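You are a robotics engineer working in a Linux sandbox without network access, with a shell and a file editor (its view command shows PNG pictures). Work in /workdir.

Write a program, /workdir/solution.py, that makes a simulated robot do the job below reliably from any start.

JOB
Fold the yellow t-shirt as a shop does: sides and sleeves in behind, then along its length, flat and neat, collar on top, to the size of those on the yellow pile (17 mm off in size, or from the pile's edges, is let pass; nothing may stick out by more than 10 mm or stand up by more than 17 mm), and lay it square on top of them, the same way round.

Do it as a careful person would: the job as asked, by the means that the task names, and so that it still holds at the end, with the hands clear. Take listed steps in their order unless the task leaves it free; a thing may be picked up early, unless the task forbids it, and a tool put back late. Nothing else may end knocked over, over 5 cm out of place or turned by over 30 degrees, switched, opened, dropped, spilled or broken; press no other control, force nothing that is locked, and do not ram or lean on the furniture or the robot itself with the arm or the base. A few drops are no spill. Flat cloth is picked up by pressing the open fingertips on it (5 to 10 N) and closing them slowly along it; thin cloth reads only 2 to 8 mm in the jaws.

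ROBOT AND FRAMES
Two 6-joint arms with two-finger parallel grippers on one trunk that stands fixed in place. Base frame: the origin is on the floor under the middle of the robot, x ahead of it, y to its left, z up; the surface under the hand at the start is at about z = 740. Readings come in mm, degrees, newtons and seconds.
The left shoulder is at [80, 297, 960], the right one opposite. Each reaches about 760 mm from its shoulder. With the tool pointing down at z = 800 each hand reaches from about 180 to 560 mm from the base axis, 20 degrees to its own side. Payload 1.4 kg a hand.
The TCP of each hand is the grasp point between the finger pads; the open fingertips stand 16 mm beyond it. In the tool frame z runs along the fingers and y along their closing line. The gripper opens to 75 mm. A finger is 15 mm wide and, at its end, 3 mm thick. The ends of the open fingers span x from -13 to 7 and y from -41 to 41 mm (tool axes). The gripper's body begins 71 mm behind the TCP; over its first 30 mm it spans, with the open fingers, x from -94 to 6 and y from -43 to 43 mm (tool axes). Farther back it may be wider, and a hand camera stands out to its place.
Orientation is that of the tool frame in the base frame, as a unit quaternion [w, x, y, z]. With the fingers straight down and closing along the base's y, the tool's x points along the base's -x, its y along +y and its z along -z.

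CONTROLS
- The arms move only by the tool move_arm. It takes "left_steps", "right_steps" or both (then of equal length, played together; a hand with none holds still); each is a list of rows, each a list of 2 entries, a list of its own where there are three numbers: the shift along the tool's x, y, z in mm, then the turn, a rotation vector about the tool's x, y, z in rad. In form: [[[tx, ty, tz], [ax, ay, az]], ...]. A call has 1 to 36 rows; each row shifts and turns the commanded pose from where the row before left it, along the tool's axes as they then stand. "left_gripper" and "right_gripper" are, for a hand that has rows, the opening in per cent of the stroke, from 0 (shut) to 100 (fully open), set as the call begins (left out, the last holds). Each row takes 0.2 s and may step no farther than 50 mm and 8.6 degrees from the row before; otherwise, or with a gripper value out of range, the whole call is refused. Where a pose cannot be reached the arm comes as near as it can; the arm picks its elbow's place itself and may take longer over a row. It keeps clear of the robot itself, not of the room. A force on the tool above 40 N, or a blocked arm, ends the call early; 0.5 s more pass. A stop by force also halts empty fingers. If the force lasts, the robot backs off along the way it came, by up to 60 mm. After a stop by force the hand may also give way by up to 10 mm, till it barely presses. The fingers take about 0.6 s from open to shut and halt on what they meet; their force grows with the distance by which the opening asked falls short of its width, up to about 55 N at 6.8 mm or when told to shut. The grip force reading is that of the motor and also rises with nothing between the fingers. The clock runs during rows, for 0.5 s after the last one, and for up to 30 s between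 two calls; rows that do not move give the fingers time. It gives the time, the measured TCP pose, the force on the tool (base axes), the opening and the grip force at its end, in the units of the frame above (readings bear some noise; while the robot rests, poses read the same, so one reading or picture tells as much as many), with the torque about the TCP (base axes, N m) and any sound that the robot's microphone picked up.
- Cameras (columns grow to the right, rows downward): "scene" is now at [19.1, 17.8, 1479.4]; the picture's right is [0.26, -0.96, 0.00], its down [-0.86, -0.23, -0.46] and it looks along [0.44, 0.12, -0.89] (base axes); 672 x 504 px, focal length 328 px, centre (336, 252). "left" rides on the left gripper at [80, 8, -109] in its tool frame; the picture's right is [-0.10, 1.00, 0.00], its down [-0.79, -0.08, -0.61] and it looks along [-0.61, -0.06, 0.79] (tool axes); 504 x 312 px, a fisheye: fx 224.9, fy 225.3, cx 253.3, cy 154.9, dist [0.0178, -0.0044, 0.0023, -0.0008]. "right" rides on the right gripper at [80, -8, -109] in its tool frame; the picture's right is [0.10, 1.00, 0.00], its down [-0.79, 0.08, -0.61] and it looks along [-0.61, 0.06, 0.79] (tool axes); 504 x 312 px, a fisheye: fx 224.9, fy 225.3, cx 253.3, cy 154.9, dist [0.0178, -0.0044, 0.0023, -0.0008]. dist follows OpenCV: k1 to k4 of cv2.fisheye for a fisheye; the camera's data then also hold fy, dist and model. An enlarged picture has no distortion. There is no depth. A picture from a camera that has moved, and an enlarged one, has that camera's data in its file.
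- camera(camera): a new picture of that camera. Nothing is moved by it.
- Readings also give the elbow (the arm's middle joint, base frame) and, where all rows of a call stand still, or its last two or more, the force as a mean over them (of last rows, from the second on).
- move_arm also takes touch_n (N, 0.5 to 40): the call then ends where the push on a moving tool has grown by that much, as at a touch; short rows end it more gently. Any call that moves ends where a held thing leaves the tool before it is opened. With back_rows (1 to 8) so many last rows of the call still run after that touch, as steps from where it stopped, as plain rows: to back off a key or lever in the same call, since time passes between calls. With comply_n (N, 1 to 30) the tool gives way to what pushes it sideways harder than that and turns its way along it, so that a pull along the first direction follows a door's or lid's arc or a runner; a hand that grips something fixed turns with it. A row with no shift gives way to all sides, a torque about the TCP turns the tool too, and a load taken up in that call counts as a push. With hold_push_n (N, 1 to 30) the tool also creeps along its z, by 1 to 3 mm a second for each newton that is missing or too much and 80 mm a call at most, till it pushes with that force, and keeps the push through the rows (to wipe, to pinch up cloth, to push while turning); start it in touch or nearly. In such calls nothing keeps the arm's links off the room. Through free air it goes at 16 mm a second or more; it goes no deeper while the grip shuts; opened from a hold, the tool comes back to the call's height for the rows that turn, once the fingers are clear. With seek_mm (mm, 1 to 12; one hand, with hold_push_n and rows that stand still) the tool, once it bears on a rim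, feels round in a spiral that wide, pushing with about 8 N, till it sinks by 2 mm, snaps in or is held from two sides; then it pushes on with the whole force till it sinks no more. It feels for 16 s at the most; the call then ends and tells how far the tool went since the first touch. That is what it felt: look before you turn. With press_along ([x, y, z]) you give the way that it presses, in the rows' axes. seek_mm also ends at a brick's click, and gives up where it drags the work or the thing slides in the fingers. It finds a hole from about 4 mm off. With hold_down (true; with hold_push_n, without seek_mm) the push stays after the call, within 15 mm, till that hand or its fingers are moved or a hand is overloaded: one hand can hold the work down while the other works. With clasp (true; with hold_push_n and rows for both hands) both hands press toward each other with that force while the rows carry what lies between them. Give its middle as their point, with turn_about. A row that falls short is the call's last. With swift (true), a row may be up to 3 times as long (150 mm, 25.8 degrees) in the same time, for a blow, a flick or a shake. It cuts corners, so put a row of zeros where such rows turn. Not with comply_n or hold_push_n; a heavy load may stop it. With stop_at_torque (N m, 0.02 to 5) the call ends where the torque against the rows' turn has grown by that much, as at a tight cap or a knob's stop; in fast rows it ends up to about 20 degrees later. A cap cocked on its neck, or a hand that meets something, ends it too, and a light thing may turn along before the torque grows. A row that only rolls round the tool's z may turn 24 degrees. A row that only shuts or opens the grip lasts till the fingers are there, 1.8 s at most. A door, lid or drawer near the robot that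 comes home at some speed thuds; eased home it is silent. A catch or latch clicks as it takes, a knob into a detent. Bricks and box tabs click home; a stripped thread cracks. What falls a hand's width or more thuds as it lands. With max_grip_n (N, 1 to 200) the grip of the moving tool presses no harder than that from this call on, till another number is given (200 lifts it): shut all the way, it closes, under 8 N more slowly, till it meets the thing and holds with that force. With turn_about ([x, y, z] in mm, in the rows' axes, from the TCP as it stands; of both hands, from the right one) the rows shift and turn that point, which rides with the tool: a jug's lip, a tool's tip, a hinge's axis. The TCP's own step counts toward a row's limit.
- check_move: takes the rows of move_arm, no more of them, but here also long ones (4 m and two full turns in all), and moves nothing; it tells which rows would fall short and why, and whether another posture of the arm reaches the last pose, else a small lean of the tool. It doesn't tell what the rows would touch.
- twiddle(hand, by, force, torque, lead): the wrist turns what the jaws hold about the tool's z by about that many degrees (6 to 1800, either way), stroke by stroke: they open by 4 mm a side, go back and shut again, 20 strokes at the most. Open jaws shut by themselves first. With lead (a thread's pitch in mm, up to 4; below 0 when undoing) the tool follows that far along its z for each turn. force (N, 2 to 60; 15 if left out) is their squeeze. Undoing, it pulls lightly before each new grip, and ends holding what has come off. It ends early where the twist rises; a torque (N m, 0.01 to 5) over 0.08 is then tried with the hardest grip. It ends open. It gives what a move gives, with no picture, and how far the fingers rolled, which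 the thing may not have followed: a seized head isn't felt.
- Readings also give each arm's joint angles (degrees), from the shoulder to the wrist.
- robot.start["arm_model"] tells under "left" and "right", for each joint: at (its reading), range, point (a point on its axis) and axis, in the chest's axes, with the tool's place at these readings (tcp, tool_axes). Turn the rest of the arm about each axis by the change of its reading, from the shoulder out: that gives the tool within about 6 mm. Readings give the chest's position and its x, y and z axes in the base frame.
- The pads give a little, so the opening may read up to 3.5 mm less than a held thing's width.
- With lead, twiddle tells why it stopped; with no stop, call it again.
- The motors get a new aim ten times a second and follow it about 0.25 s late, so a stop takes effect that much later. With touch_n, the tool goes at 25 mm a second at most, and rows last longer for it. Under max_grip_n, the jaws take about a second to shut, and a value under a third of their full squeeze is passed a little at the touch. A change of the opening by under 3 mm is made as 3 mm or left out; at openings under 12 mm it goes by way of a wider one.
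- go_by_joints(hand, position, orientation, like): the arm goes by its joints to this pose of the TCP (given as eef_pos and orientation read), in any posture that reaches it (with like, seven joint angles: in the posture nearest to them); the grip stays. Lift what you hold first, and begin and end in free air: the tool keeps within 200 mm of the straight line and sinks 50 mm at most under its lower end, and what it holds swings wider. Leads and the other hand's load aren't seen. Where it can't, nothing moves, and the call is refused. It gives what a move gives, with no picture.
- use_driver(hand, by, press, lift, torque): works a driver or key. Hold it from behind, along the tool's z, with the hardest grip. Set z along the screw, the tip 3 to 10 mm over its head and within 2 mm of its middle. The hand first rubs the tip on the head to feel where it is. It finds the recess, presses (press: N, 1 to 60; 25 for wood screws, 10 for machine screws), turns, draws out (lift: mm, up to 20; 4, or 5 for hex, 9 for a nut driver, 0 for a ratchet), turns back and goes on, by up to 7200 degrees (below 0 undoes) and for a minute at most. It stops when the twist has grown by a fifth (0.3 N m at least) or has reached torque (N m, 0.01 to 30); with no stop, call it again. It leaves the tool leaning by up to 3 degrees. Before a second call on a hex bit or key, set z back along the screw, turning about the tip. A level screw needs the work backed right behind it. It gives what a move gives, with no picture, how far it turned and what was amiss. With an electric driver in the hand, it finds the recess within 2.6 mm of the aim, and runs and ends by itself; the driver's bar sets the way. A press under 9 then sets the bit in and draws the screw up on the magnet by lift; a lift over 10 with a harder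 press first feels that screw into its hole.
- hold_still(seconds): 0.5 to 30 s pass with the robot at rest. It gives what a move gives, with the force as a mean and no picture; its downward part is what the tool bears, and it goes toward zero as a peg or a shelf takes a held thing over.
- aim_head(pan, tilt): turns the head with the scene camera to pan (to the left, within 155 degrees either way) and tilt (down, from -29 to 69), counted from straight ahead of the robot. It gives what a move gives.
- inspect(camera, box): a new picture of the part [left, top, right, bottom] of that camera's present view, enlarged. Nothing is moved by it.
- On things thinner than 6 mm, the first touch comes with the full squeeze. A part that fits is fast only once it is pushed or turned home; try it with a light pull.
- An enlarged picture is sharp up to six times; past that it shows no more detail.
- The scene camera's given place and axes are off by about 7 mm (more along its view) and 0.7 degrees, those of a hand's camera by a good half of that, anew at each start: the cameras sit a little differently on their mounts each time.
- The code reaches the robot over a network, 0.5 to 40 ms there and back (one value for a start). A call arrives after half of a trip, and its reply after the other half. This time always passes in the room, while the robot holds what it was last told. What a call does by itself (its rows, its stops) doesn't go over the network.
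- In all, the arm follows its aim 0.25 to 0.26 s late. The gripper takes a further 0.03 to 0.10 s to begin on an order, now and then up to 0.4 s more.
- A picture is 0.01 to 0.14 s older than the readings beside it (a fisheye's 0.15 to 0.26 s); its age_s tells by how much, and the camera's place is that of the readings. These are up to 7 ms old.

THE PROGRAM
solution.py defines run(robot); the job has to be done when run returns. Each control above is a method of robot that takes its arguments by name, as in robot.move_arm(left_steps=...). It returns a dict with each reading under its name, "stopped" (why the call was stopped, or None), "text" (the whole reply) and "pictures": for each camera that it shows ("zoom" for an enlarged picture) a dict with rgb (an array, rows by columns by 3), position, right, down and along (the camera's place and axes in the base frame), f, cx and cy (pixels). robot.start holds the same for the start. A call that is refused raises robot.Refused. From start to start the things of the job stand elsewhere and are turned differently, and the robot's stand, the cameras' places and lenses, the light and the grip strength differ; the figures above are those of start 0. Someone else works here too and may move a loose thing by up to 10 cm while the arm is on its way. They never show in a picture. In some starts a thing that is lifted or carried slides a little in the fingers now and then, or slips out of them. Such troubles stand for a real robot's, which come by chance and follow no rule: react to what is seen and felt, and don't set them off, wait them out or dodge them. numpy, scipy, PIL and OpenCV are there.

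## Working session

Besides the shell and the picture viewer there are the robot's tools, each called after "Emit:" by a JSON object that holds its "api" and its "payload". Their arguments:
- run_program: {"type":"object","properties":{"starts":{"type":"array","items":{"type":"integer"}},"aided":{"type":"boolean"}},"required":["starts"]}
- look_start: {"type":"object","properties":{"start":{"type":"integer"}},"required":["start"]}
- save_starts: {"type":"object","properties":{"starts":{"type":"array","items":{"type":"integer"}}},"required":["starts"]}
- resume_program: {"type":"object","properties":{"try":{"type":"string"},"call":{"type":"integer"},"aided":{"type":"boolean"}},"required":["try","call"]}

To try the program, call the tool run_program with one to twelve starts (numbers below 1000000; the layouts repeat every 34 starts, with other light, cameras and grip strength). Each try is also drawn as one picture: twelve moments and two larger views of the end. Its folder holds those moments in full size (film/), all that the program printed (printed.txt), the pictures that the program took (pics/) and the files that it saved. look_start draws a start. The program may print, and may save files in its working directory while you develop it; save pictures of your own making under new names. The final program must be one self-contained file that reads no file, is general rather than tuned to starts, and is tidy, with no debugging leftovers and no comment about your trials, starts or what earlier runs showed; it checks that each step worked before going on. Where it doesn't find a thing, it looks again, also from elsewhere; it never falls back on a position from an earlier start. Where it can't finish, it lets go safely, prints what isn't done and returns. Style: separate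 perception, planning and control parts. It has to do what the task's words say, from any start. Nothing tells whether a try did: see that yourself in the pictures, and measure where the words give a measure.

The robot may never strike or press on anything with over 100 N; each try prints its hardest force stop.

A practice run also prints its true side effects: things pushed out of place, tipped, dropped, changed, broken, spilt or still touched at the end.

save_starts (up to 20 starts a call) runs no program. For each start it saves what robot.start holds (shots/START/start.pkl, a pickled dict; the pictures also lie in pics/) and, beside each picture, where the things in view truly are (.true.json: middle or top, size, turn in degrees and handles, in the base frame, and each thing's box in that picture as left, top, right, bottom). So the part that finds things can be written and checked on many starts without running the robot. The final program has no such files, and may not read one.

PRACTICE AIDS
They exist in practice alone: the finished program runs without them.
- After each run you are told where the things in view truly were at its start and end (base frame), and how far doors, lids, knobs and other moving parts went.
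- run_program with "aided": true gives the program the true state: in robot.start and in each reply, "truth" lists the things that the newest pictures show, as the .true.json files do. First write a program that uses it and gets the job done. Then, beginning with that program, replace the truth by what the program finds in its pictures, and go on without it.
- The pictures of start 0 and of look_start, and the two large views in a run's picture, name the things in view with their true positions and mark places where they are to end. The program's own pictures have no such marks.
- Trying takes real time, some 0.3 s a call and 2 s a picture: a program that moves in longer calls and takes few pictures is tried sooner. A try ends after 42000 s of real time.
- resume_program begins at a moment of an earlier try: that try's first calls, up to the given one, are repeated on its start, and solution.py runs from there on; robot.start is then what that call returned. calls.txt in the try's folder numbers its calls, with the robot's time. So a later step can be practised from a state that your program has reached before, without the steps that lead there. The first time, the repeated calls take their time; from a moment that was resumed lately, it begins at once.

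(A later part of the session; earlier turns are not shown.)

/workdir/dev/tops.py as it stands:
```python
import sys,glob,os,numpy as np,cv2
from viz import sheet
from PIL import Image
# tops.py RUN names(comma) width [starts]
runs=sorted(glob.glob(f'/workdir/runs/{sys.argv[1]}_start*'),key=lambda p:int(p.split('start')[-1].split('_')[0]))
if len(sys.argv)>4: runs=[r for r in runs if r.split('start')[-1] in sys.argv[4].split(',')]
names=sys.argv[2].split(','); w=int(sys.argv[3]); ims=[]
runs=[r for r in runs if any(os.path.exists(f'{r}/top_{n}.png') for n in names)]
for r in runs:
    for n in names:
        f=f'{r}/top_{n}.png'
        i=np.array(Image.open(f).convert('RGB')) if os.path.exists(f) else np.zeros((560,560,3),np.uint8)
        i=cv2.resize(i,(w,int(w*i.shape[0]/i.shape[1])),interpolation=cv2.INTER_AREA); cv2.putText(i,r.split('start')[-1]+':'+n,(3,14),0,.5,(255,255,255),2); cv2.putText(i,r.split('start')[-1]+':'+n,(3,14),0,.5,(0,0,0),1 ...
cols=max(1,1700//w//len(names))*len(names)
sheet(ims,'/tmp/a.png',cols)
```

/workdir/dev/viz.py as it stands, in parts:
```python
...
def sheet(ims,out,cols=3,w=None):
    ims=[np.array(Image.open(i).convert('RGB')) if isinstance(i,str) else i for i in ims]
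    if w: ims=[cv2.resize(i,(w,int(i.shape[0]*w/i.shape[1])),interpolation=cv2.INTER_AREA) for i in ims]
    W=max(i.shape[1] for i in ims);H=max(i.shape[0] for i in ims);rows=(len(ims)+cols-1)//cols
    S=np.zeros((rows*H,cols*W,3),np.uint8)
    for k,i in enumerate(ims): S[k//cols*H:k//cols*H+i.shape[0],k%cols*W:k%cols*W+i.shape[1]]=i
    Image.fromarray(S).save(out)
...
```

View /tmp/b.png

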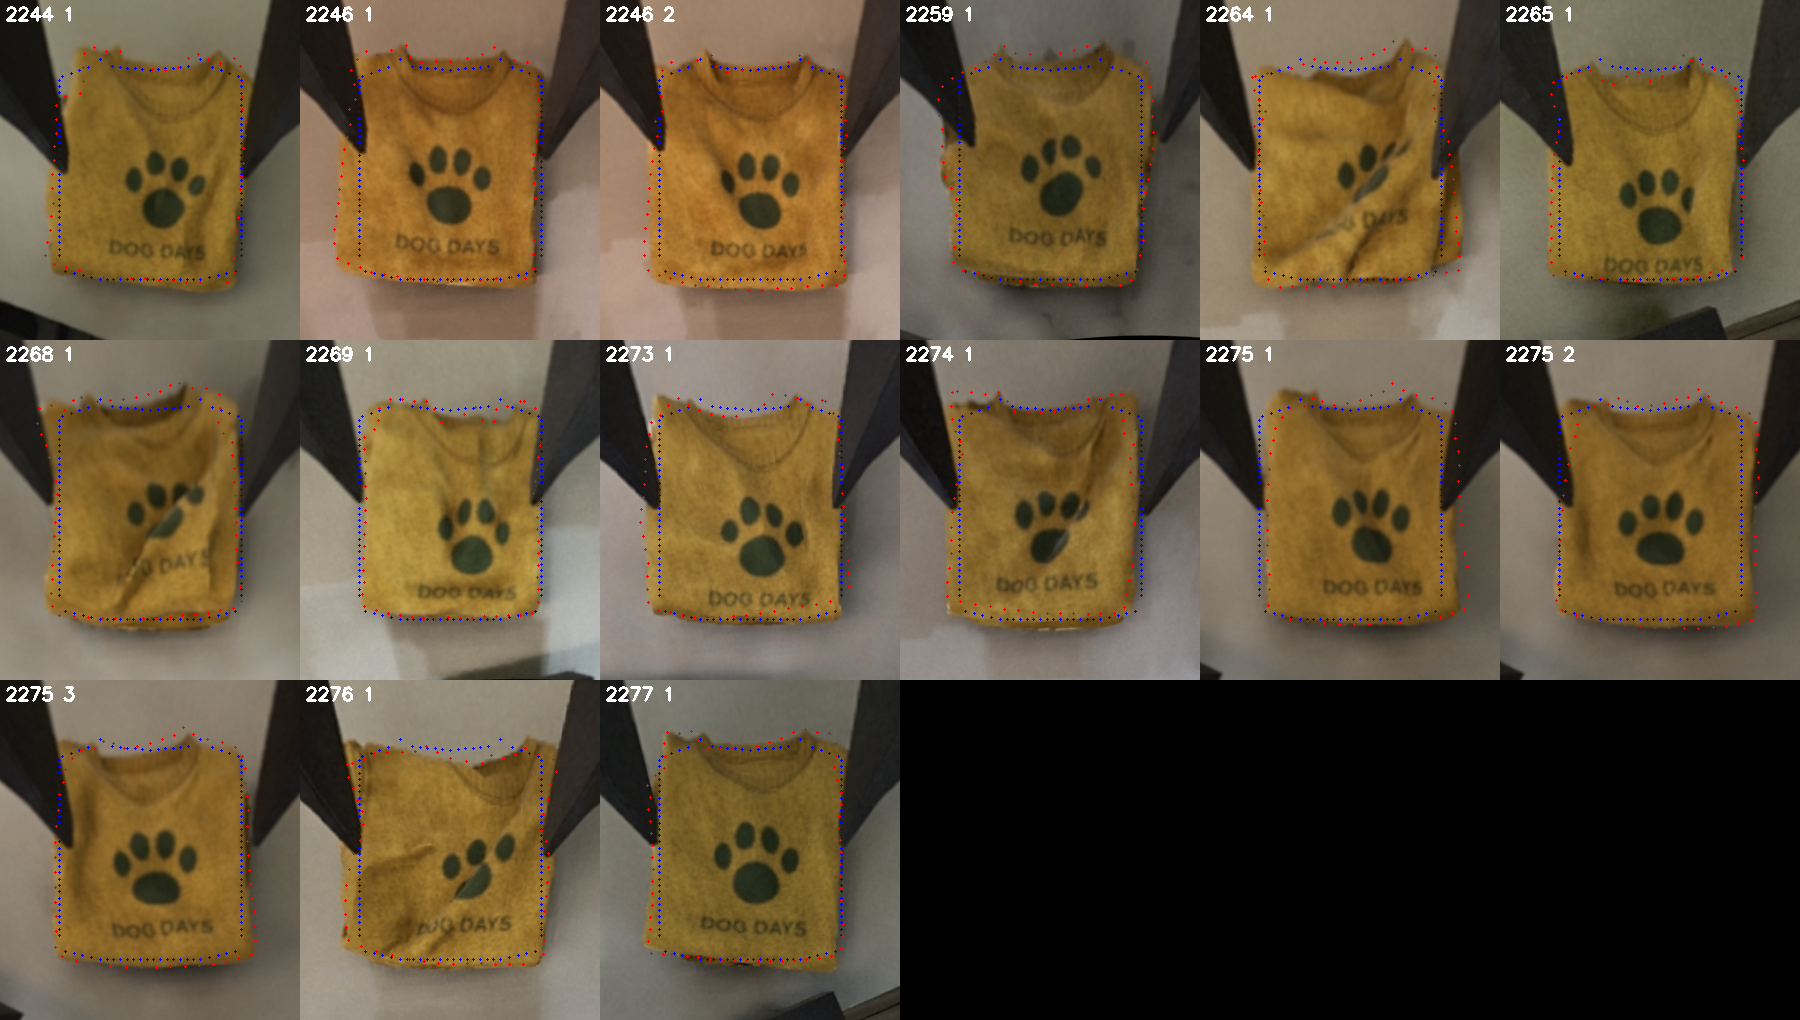

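```bash
cd /workdir/dev; python3 tops.py 033 end1 280; python3 t52.py 033
```

```text
2244 S ( 338, -53, 5) ( 308,  48,19) top 26 F ( -38, -48, -48) ( -58,  39, -57) [-14.   14.3  -0.3]  P ( 145,  47,20) ( 103, -11, 5) top 45 hem ( 189,  41,13) ( 183, -33, 7)
2246 S ( 324, -63, 5) ( 344, -22,36) top 38 F ( -23, -53, -40) ( -58,  -4, -31) [ -2.6 -18.2   3.5]  P ( 142,  58,32) ( 137,   4, 4) top 53 hem ( 173,  46, 9) ( 169, -29, 7)
2259 S ( 364, -61, 9) ( 376,   6,22) top 35 F ( -22, -52, -57) ( -33,  12, -47) [  2.4 -14.4   6.2]  P ( 150,  35,12) ( 117,   0, 5) top 47 hem ( 173,  15,10) ( 160, -33, 7)
2264 S ( 340, -69, 7) ( 333,  24,19) top 28 F ( -20, -72, -40) ( -41,   3, -26) [-1.   5.9 -0.4]     P ( 137,  60,20) ( 144,  -7, 4) top 48 hem ( 164,  60, 9) ( 167, -36, 8)
2265 S ( 323, -68, 5) ( 310,  29,20) top 31 F ( -18, -61, -64) ( -51,  16, -61) [-2.1 -7.8  0.9]     P ( 136,  65,32) ( 109,  55, 9) top 41 hem ( 195,  27,13) ( 195,  -9,14)
2268 S ( 341, -76, 9) ( 320,  12,20) top 30 F ( -19, -57, -36) ( -42,  21, -49) [ 12.7 -25.2   0.5]  P ( 137,  73,26) ( 144,  -5,10) top 41 hem ( 168,  47, 9) ( 172, -18, 8)
2269 S ( 337, -64, 7) ( 305,  39,31) top 33 F ( -17, -82, -27) ( -66,  -7, -40) [ -3.  -10.4   3.6]  P ( 132,  60,27) ( 109,  56,15) top 55 hem ( 191,  27,17) ( 187, -19,15)
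2273 S ( 333, -63, 8) ( 312,  46,26) top 35 F ( -19, -56, -63) ( -70,  35, -84) [ -7.1 -11.5   1. ]  P ( 143,  55,18) (  92,  -1, 8) top 43 hem ( 206,  46,13) ( 204, -38, 7)
2274 S ( 328, -90,10) ( 335, -35,36) top 40 F ( -26, -52, -49) ( -65,   2, -33) [ -4.5 -16.1   4. ]  P ( 112,  76,35) ( 116,  71, 9) top 53 hem ( 166,  47,10) ( 170,  -3, 7)
2275 S ( 338, -59, 9) ( 320,  38,11) top 34 F ( -24, -43, -34) ( -48,  41, -48) [ 7.2 -2.3 -1.2]     P ( 168,  62,24) ( 116,  33, 6) top 45 hem ( 191,  55, 9) ( 182, -11, 6)
2276 S ( 340, -74, 7) ( 341, -10,24) top 35 F ( -30, -64, -69) ( -33, -23, -45) [-6.3 -1.9  2.1]     P ( 121,  54,17) ( 161,  31,16) top 47 hem ( 184,  47,12) ( 172, -10, 6)
2277 S ( 351, -67, 5) ( 313,  51,19) top 24 F ( -16, -53, -31) ( -57,  45, -71) [ 12.6 -17.3   0.6]  P ( 158,  58,22) ( 119,  12, 5) top 44 hem ( 190,  57, 9) ( 163, -21, 6)
```

View /tmp/a.png

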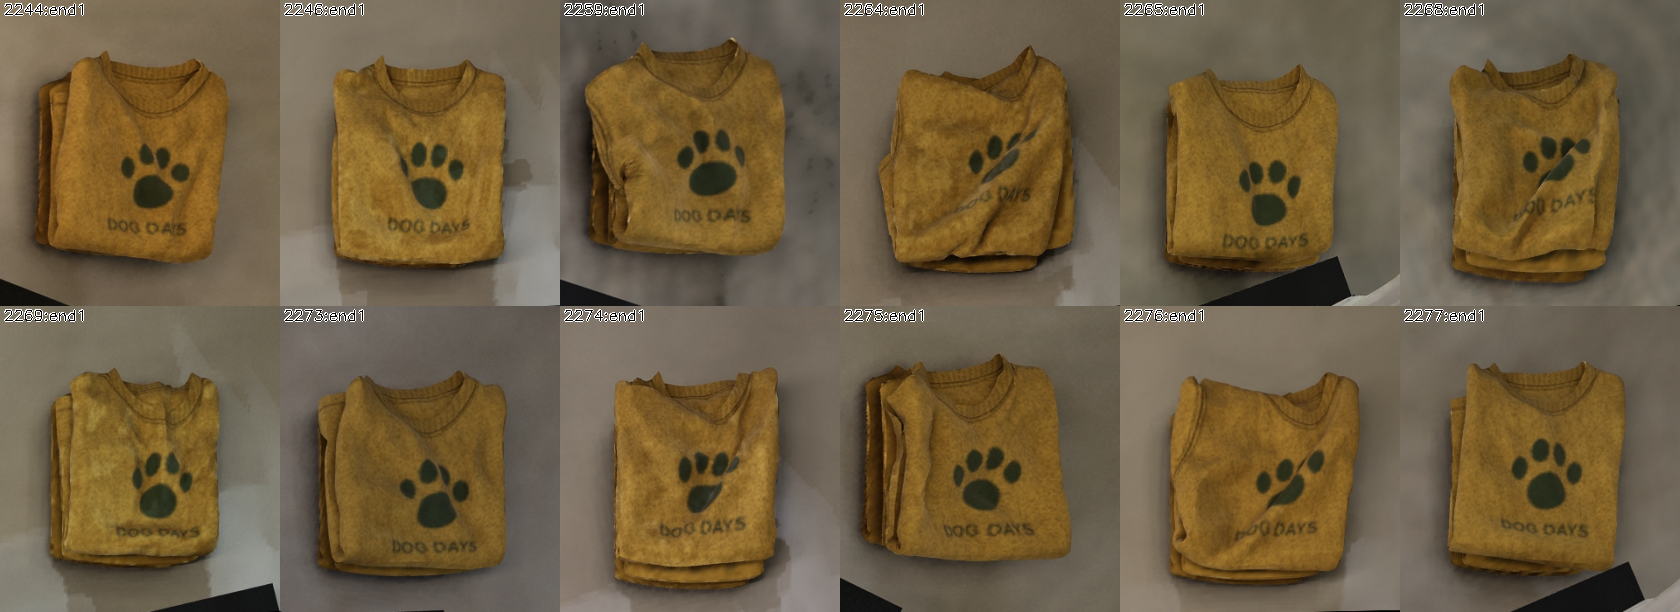

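```bash
cd /workdir/dev; for s in 2264 2276; do sed -n '/^PLAN Slide/,$p' ../runs/033_start$s/log.txt | grep -vE "sees:|new cloth|area" | cut -c1-230; echo; done; ls ../runs/033_start2264/pics | tail -30
```

```text
PLAN Slide {'corner': -1, 'at': 154.6, 'cost': 4.8, 'miss': -0.2, 'slip': array([ 2.5,  9.6, 13.3, 12.6, 10.6,  7.9]), 'bows': array([15.,  0.]), 'over': 0.0} to [430.4 -82. ] -21
[press 12 []] t=171.6 real=2457 gap=407
    r tip=[506.5 -11.8 740.1] e=[4.6 2.4 4.8] h/l/t=26/11/14 F=8.7 o=53.5
  landed {'right': (array([ -0.3,  10.1, -11.3]), 7.0, 14.4)}
[laid] t=176.5 real=2636 gap=462
    r tip=[ 443.  -164.8  746.6] e=[-5.   0.6 -2.3] h/l/t=-23/9/18 F=0.0 o=6.5
  TRUTH top 783 centre [425, -76, 752] corners [[300, -135, 750], [512, -207, 743], [549, -29, 759], [367, 48, 757]] neck [538, -125, 742] own [[501, -43, 749], [468, -137, 748], [479, -38, 760], [460, -99, 745]]
folded: at [327.7 -39.4] -19.4 shift [0.8 2.2] 2.1 left [96. 98. 97. 95. 95. 96. 93. 94. 85.] right [-96. -96. -96. -96. -97. -97. -94. -86. -88.] end 236 width 191 [228. 228. 235. 228. 223. 221. 224. 228. 222. 219.]
PILE (array([ 530.4, -344.9]), -16.3)
  direct 1 1982.4
  direct -1 -1.5
PLAN Tow  to [ 532.5 -344.5] -16
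[press 2 []] t=201.2 real=2918 gap=454
    r tip=[ 448.1 -160.7  743.7] e=[-5.2 -2.1 -1.5] h/l/t=-20/9/13 F=6.6 o=54.2
  landed {'right': (array([-5.9,  4.2, -7.7]), 7.2, 8.7)}
  tow grip [151.  -68.8] left 286 turn 3 clamp -3 8
  leg to 210 hand [-170.3  216.9] tail [-190.2  209.4] dist 213 cost 1.3 {'miss': 1.5, 'slip': array([ 1.1,  8.7, 12.3, 12. , 10.4,  7.8]), 'bows': array([15.,  0.]), 'over': 0.0}
[left 210] t=206.3 real=3129 gap=509
    r tip=[ 483.3 -245.5  834.7] e=[-2.9 -4.3 -5.3] h/l/t=-21/8/23 F=-0.7 o=6.2
  TRUTH top 871 centre [452, -199, 781] corners [[388, -288, 762], [560, -284, 819], [559, -144, 756], [366, -101, 758]] neck [545, -259, 778] own [[518, -157, 750], [496, -237, 815], [495, -162, 761], [486, -213, 779]]
  edges [-11.8 -20.4   6.6] share 0.56
  leg to 165 hand [-126.3  163.9] tail [-114.6   94.4] dist 150 cost 3.5 {'miss': 2.8, 'slip': array([-22.6,   5.1,  24.6,  32.5,  30.3,  20.4]), 'bows': array([68.2,  0. ]), 'over': 0.0}
[left 165] t=207.4 real=3172 gap=522
    r tip=[ 529.  -282.9  839.7] e=[ 4.6 -5.9 -0.3] h/l/t=-14/9/23 F=0.2 o=6.2
  TRUTH top 875 centre [492, -233, 786] corners [[405, -311, 772], [578, -341, 836], [601, -182, 754], [410, -132, 759]] neck [598, -286, 790] own [[558, -195, 751], [539, -274, 820], [537, -201, 763], [527, -251, 783]]
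  edges [21.  -4.1 -7.7] share 0.50
  leg to 125 hand [-71.9 141. ] tail [-63.1  74.4] dist 154 cost 2.2 {'miss': -1.0, 'slip': array([30.9, 32.4, 29.9, 23.7, 14.3,  2.1]), 'bows': array([  0. , -23.9]), 'over': 0.0}
[left 125] t=208.6 real=3222 gap=523
    r tip=[ 525.9 -318.2  839.6] e=[-6.7 -2.2 -0.4] h/l/t=-17/7/23 F=-0.9 o=6.2
  TRUTH top 875 centre [494, -256, 791] corners [[400, -322, 773], [578, -374, 832], [606, -209, 756], [421, -151, 763]] neck [598, -302, 796] own [[563, -221, 754], [537, -305, 822], [540, -223, 773], [529, -272, 794]]
  edges [10.8 -7.9 -2.6] share 0.52
  leg to 90 hand [-64.8 106.2] tail [-43.7  60.7] dist 157 cost 1.1 {'miss': -1.3, 'slip': array([30.9, 26.2, 20. , 12. ,  2.6, -7.8]), 'bows': array([-10.6, -21.2]), 'over': 0.0}
[left 90] t=209.7 real=3263 gap=525
    r tip=[ 520.6 -353.9  838.1] e=[-6.4  0.  -1.9] h/l/t=-21/7/24 F=0.7 o=6.2
  TRUTH top 874 centre [492, -285, 796] corners [[398, -348, 782], [575, -407, 828], [607, -232, 779], [424, -176, 766]] neck [593, -327, 803] own [[565, -249, 765], [533, -341, 821], [540, -252, 784], [526, -302, 798]]
  SLAB top ([527, -358, 771], -13, 0)
  SLAB bottom ([536, -352, 750], -18, 0)
  edges [  3.5 -16.8   7.9] share 0.50
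  leg to 14 hand [-59.9  70.5] tail [-33.   34.7] dist 160 cost 1.1 {'miss': 2.8, 'slip': array([-24.9,  -6.3,   7.3,  14.3,  15.4,  11. ]), 'bows': array([18.2,  0. ]), 'over': 0.0}
[left 14] t=211.4 real=3324 gap=527
    r tip=[ 554.7 -424.1  798.4] e=[1.4 1.1 0.4] h/l/t=-18/8/24 F=1.0 o=6.2
  TRUTH top 836 centre [517, -341, 794] corners [[410, -401, 782], [613, -466, 786], [630, -284, 797], [441, -235, 799]] neck [621, -379, 783] own [[586, -290, 784], [565, -405, 791], [564, -307, 797], [553, -357, 786]]
  SLAB top ([537, -382, 771], -11, 0)
  SLAB bottom ([539, -361, 750], -17, 0)
  print [-5.6 -7.4] -1.3 score 0.55
  finish off [-2.6  4.6] pull 5
[laid] t=212.3 real=3354 gap=527
    r tip=[ 555.  -425.2  801.7] e=[-1.8  3.1  3.7] h/l/t=-20/7/24 F=0.2 o=6.2
  TRUTH top 831 centre [517, -341, 793] corners [[410, -402, 781], [612, -469, 783], [631, -284, 789], [438, -234, 790]] neck [622, -379, 783] own [[587, -291, 783], [566, -404, 791], [565, -306, 798], [554, -357, 787]]
  steadied [-0.6  0.2 -1.3] [ 0.3  0.1 -0.1] n 3743
  print [-2.2 -7.6] 7.5 score 0.62
  union [ 1.5 -2.5 -0. ] cost 10.9 overhang [18.  33.4 42.6]
SURVEY (array([ 1.4, -5.7]), 6.2070564245806565) misfit [ 7.6 13.2]

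PLAN Slide {'corner': -1, 'at': 160.0, 'cost': 5.3, 'miss': -0.4, 'slip': array([-0.2, -1.8, -2.4, -3.8, -5.4, -5.9]), 'bows': array([-30., -20.]), 'over': 0.0} to [364.5 -35.5] -42
[press 7 []] t=171.9 real=2520 gap=395
    r tip=[487.1 -10.6 741.8] e=[-7.1 -4.3  1.6] h/l/t=22/8/14 F=9.5 o=54.3
  landed {'right': (array([-9. ,  7.4, -7.2]), 6.9, 10.6)}
[laid] t=178.9 real=2780 gap=359
    r tip=[ 350.  -113.5  751.6] e=[-1.5  0.6 -1.4] h/l/t=-43/8/18 F=-1.1 o=6.6
  TRUTH top 786 centre [349, -21, 755] corners [[215, -41, 744], [381, -163, 755], [473, 18, 775], [335, 114, 752]] neck [423, -97, 742] own [[435, -40, 752], [388, -80, 746], [391, -1, 758], [407, -39, 756]]
folded: at [272.5  28.8] -34.8 shift [  0.5 -13.1] 6.9 left [ 89.  99. 101.  99.  96.  90.  89. 100. 109.] right [-101.  -98.  -98.  -99. -100.  -97.  -91.  -94.  -96.] end 216 width 196 [211. 218. 208. 209. 201. 202. 207. 211. 20
PILE (array([ 456.9, -317.3]), -11.7)
  direct 1 1756.8
  direct -1 -2.6
PLAN Tow  to [ 466.9 -318.4] -12
[press 7 []] t=200.1 real=2958 gap=377
    r tip=[ 359.6 -126.6  741.4] e=[ 1.8 -1.4  1.2] h/l/t=-35/11/14 F=7.9 o=53.4
  landed {'right': (array([ 4.2,  4.1, -9.3]), 9.0, 12.6)}
  tow grip [159.1 -72. ] left 310 turn 23 clamp -1 10
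  leg to 210 hand [-191.   229.8] tail [-153.6  270.8] dist 223 cost 0.2 {'miss': 0.4, 'slip': array([-2.3, -0.2,  0.7, -1.3, -3.6, -5.9]), 'bows': array([-15., -20.]), 'over': 0.0}
[left 210] t=205.3 real=3171 gap=473
    r tip=[ 399.2 -234.5  836.8] e=[-0.4 -0.1 -3.2] h/l/t=-30/10/23 F=-0.9 o=7.2
  TRUTH top 877 centre [364, -170, 784] corners [[283, -249, 759], [454, -250, 844], [468, -110, 764], [305, -58, 757]] neck [439, -227, 802] own [[446, -171, 758], [410, -212, 814], [401, -156, 763], [422, -175, 771]]
  edges [-17.9 -18.    7. ] share 0.67
  leg to 165 hand [-142.4  154.5] tail [-106.9  109.4] dist 155 cost 1.2 {'miss': 0.5, 'slip': array([-25.8,  -5.2,   7.9,  14.8,  16.3,  13.7]), 'bows': array([41.3,  9.2]), 'over': 0.0}
[left 165] t=206.5 real=3225 gap=501
    r tip=[ 443.7 -268.   836.2] e=[ 5.7 -3.1 -3.8] h/l/t=-22/10/23 F=0.0 o=7.2
  TRUTH top 876 centre [397, -203, 787] corners [[323, -99, 756], [314, -290, 769], [501, -273, 844], [491, -124, 762]] neck [480, -246, 800] own [[481, -187, 761], [452, -239, 815], [435, -184, 766], [458, -195, 774]]
  edges [ 7.2 -5.2 -4.7] share 0.50
  leg to 125 hand [-92.1 130.7] tail [-72.4  75.4] dist 160 cost 1.0 {'miss': 0.5, 'slip': array([ 5.5, 13.6, 17.4, 17.3, 13.8,  7.5]), 'bows': array([12., -8.]), 'over': 0.0}
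[left 125] t=207.7 real=3288 gap=523
    r tip=[ 459.9 -298.8  836.1] e=[-1.3 -0.4 -3.9] h/l/t=-20/9/23 F=-0.8 o=7.2
  TRUTH top 876 centre [413, -225, 792] corners [[318, -304, 779], [496, -323, 848], [512, -145, 763], [342, -117, 757]] neck [498, -267, 802] own [[498, -203, 769], [469, -265, 818], [454, -201, 780], [475, -206, 786]]
  edges [ 4.   0.6 -4. ] share 0.59
  leg to 90 hand [-70.  103.7] tail [-52.1  61.1] dist 170 cost 0.7 {'miss': -0.0, 'slip': array([28.6, 20.2, 13.4,  8. ,  4.1,  1.3]), 'bows': array([-10.6,  -7.1]), 'over': 0.0}
[left 90] t=208.9 real=3340 gap=524
    r tip=[ 469.6 -333.9  835.6] e=[ 1.7 -0.2 -4.4] h/l/t=-19/10/24 F=-0.8 o=7.2
  TRUTH top 875 centre [424, -253, 800] corners [[320, -326, 789], [506, -357, 849], [533, -185, 783], [359, -141, 763]] neck [508, -302, 802] own [[511, -223, 789], [479, -299, 820], [467, -226, 801], [489, -231, 802]]
  edges [10.7 -2.8 -4.8] share 0.52
  leg to 14 hand [-53.4  71.4] tail [-25.6  41.1] dist 171 cost 1.0 {'miss': -2.2, 'slip': array([ 24.1,  23. ,  17.9,   8.4,  -5.2, -20.9]), 'bows': array([ -9. , -23.9]), 'over': 0.0}
[left 14] t=210.6 real=3413 gap=527
    r tip=[ 491.7 -402.7  795.7] e=[-3.9  4.3 -2.3] h/l/t=-17/8/24 F=-0.3 o=7.2
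  TRUTH top 837 centre [443, -311, 797] corners [[325, -375, 787], [532, -422, 807], [547, -234, 808], [378, -196, 810]] neck [535, -355, 783] own [[529, -282, 795], [500, -363, 793], [485, -290, 798], [507, -295, 798]]
  SLAB top ([452, -307, 771], -11, 0)
  print [ -4.5 -10.4] 2.7 score 0.68
  finish off [-1.5  1.6] pull 2
[laid] t=211.5 real=3455 gap=527
    r tip=[ 491.5 -402.8  795.7] e=[-1.4  1.8 -2.3] h/l/t=-15/10/25 F=0.4 o=7.2
  TRUTH top 828 centre [442, -312, 796] corners [[325, -375, 786], [523, -441, 791], [550, -238, 815], [378, -195, 808]] neck [537, -354, 783] own [[529, -281, 794], [500, -359, 793], [485, -289, 799], [507, -294, 798]]
  steadied [-0.3  2.4  4.1] [0.3 0.3 0. ] n 3626
  print [ -4.1 -11. ] -0.3 score 0.83
  union [-1.9  6.  -3.1] cost 7.7 overhang [15.4 23.4 38.6]
SURVEY (array([-4.3, -1.4]), -3.886682358520403) misfit [8.1 6.1]

146_zoom.json
146_zoom.png
155_zoom.json
155_zoom.png
156_zoom.json
156_zoom.png
157_zoom.json
157_zoom.png
161_zoom.json
161_zoom.png
162_right.json
162_right.png
166_zoom.json
166_zoom.png
169_zoom.json
169_zoom.png
172_zoom.json
172_zoom.png
174_zoom.json
174_zoom.png
176_zoom.json
176_zoom.png
178_zoom.json
178_zoom.png
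180_zoom.json
180_zoom.png
186_right.json
186_right.png
190_zoom.json
190_zoom.png
```

```bash
cd /workdir/dev; cat > t56.py <<'EOF'
import sys,glob,numpy as np,cv2
from viz import sheet
from PIL import Image
# t56.py RUN starts n : the last n zoom pictures of each start
ims=[]; n=int(sys.argv[3]); w=1800//n
for s in sys.argv[2].split(','):
    fs=sorted(glob.glob(f'/workdir/runs/{sys.argv[1]}_start{s}/pics/*_zoom.png'))[-n:]
    for f in fs:
        im=np.array(Image.open(f).convert('RGB')); h0,w0=im.shape[:2]; im=im[:, (w0-h0)//2:(w0+h0)//2] if w0>h0 else im
        im=cv2.resize(im,(w,w),interpolation=cv2.INTER_AREA); im=np.clip(im*1.4,0,255).astype(np.uint8); cv2.putText(im,s+' '+f[-12:-9],(5,16),0,.5,(255,255,255),2); ims.append(im)
sheet(ims,'/tmp/a.png',n)
EOF
python3 t56.py 033 2264,2268,2274,2276,2277 6
```

```text
(no output)
```

View /tmp/a.png

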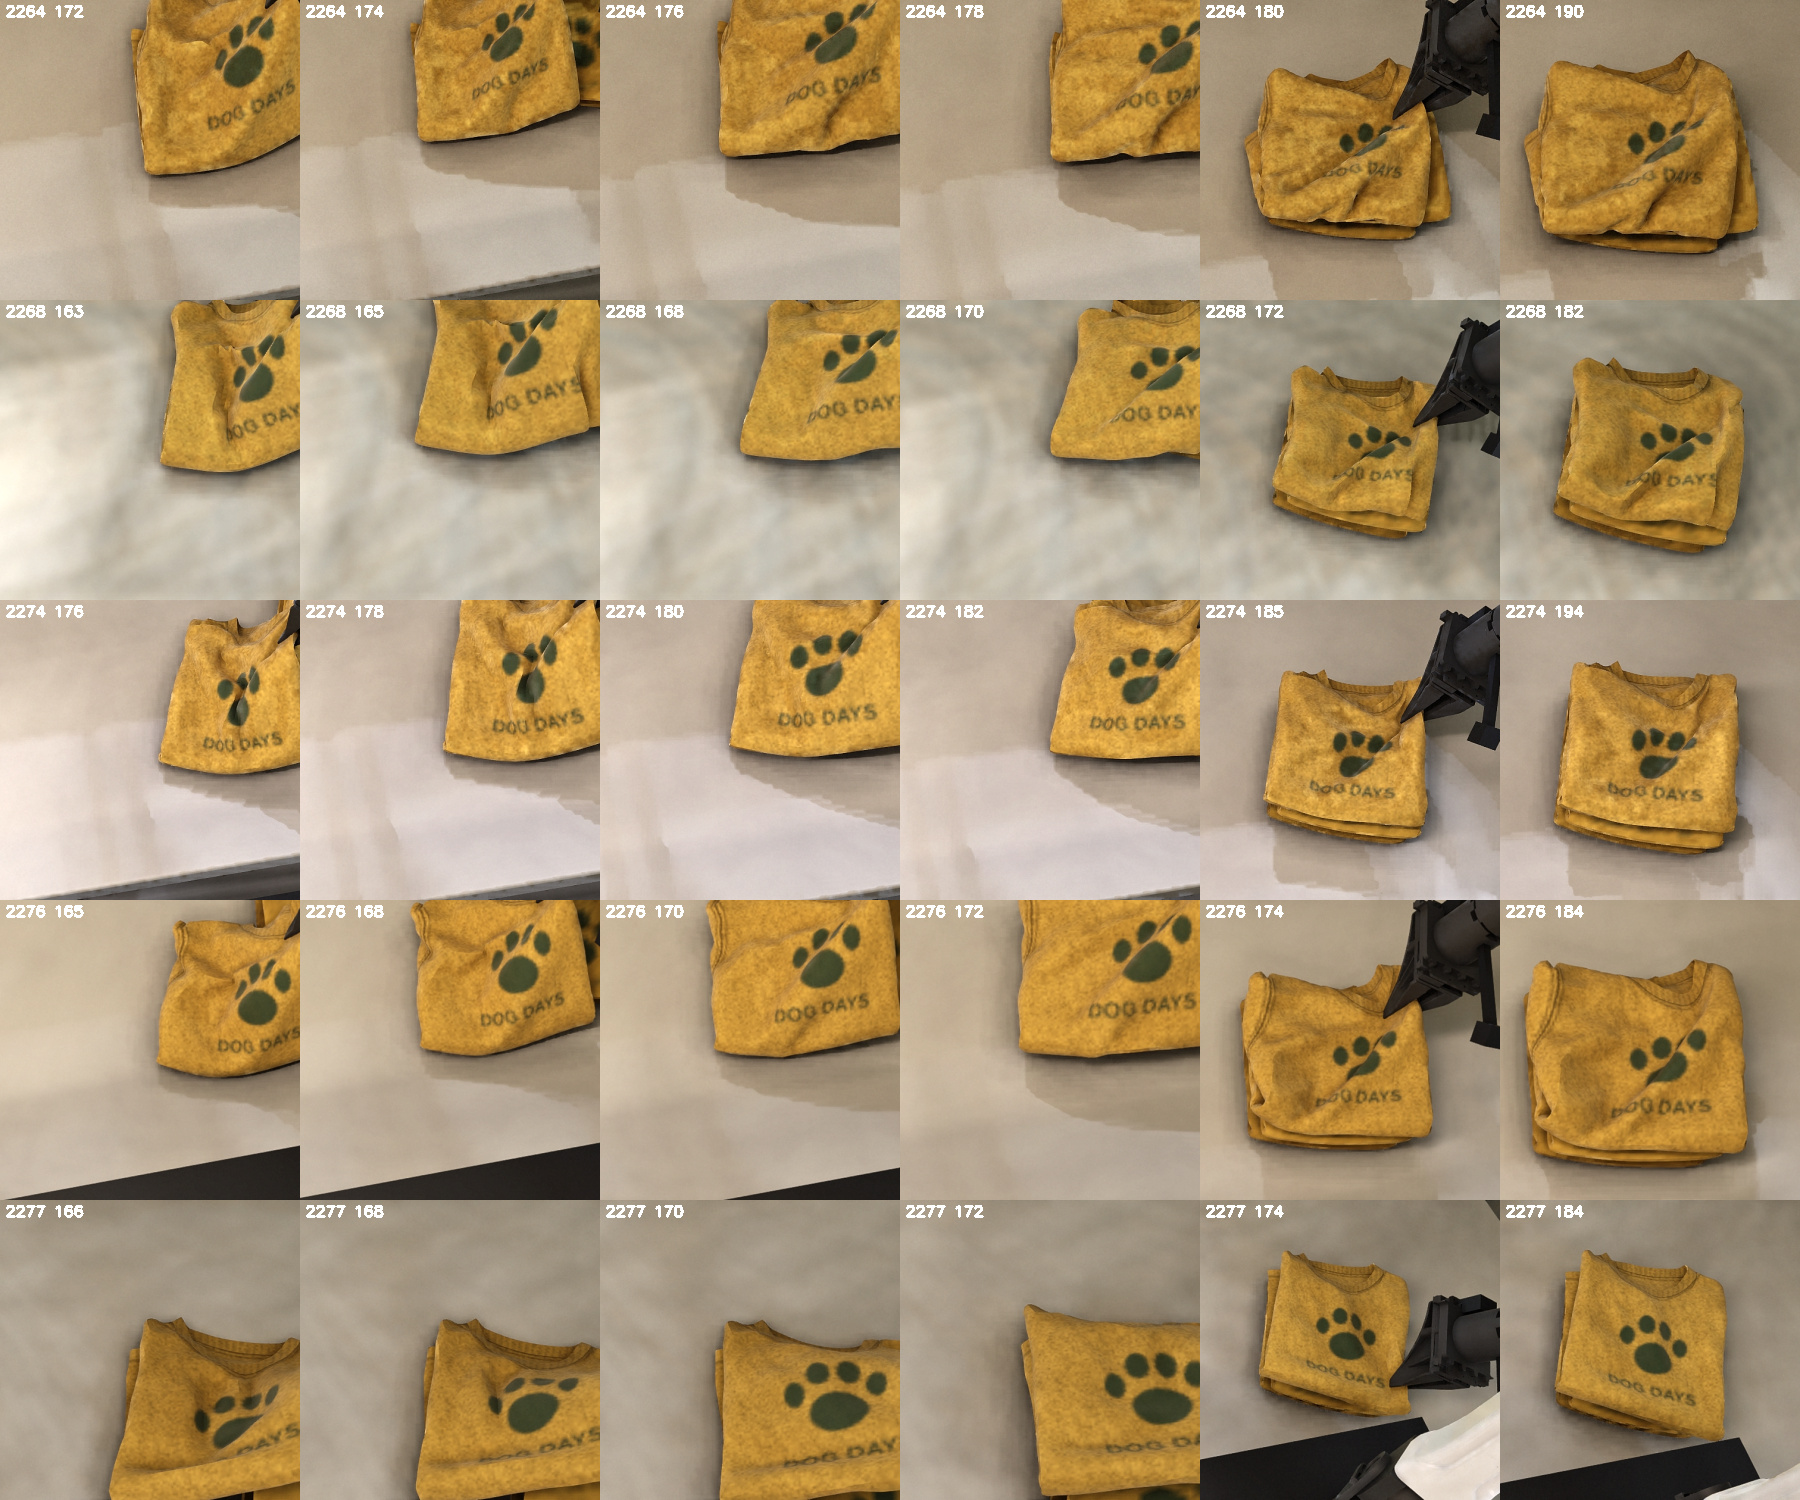

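```bash
cd /workdir/dev; ls ../runs/033_start2273/film ../runs/033_start2273; python3 -c "
from PIL import Image
import glob
for f in sorted(glob.glob('/workdir/runs/033_start2273/film/*'))[-3:]: print(f, Image.open(f).size)
print(Image.open('/workdir/runs/033_start2273/film.png').size)"
```

```text
../runs/033_start2273:
bare1.pkl
calls.txt
film
film.png
log.txt
pics
printed.txt
solution.py
survey1.pkl
top_bare1.png
top_end1.png
top_flap1.png
top_follow1.png
top_follow2.png
top_follow3.png
top_follow4.png
top_follow5.png
top_open1.png
top_open2.png
top_packet1.png
top_packet2.png
top_strip1.png
top_survey1.png

../runs/033_start2273/film:
00_0s.png
01_14s.png
02_31s.png
03_45s.png
04_62s.png
05_83s.png
06_100s.png
07_122s.png
08_143s.png
09_166s.png
10_197s.png
11_231s.png
/workdir/runs/033_start2273/film/09_166s.png (640, 400)
/workdir/runs/033_start2273/film/10_197s.png (640, 400)
/workdir/runs/033_start2273/film/11_231s.png (640, 400)
(1280, 1000)
```

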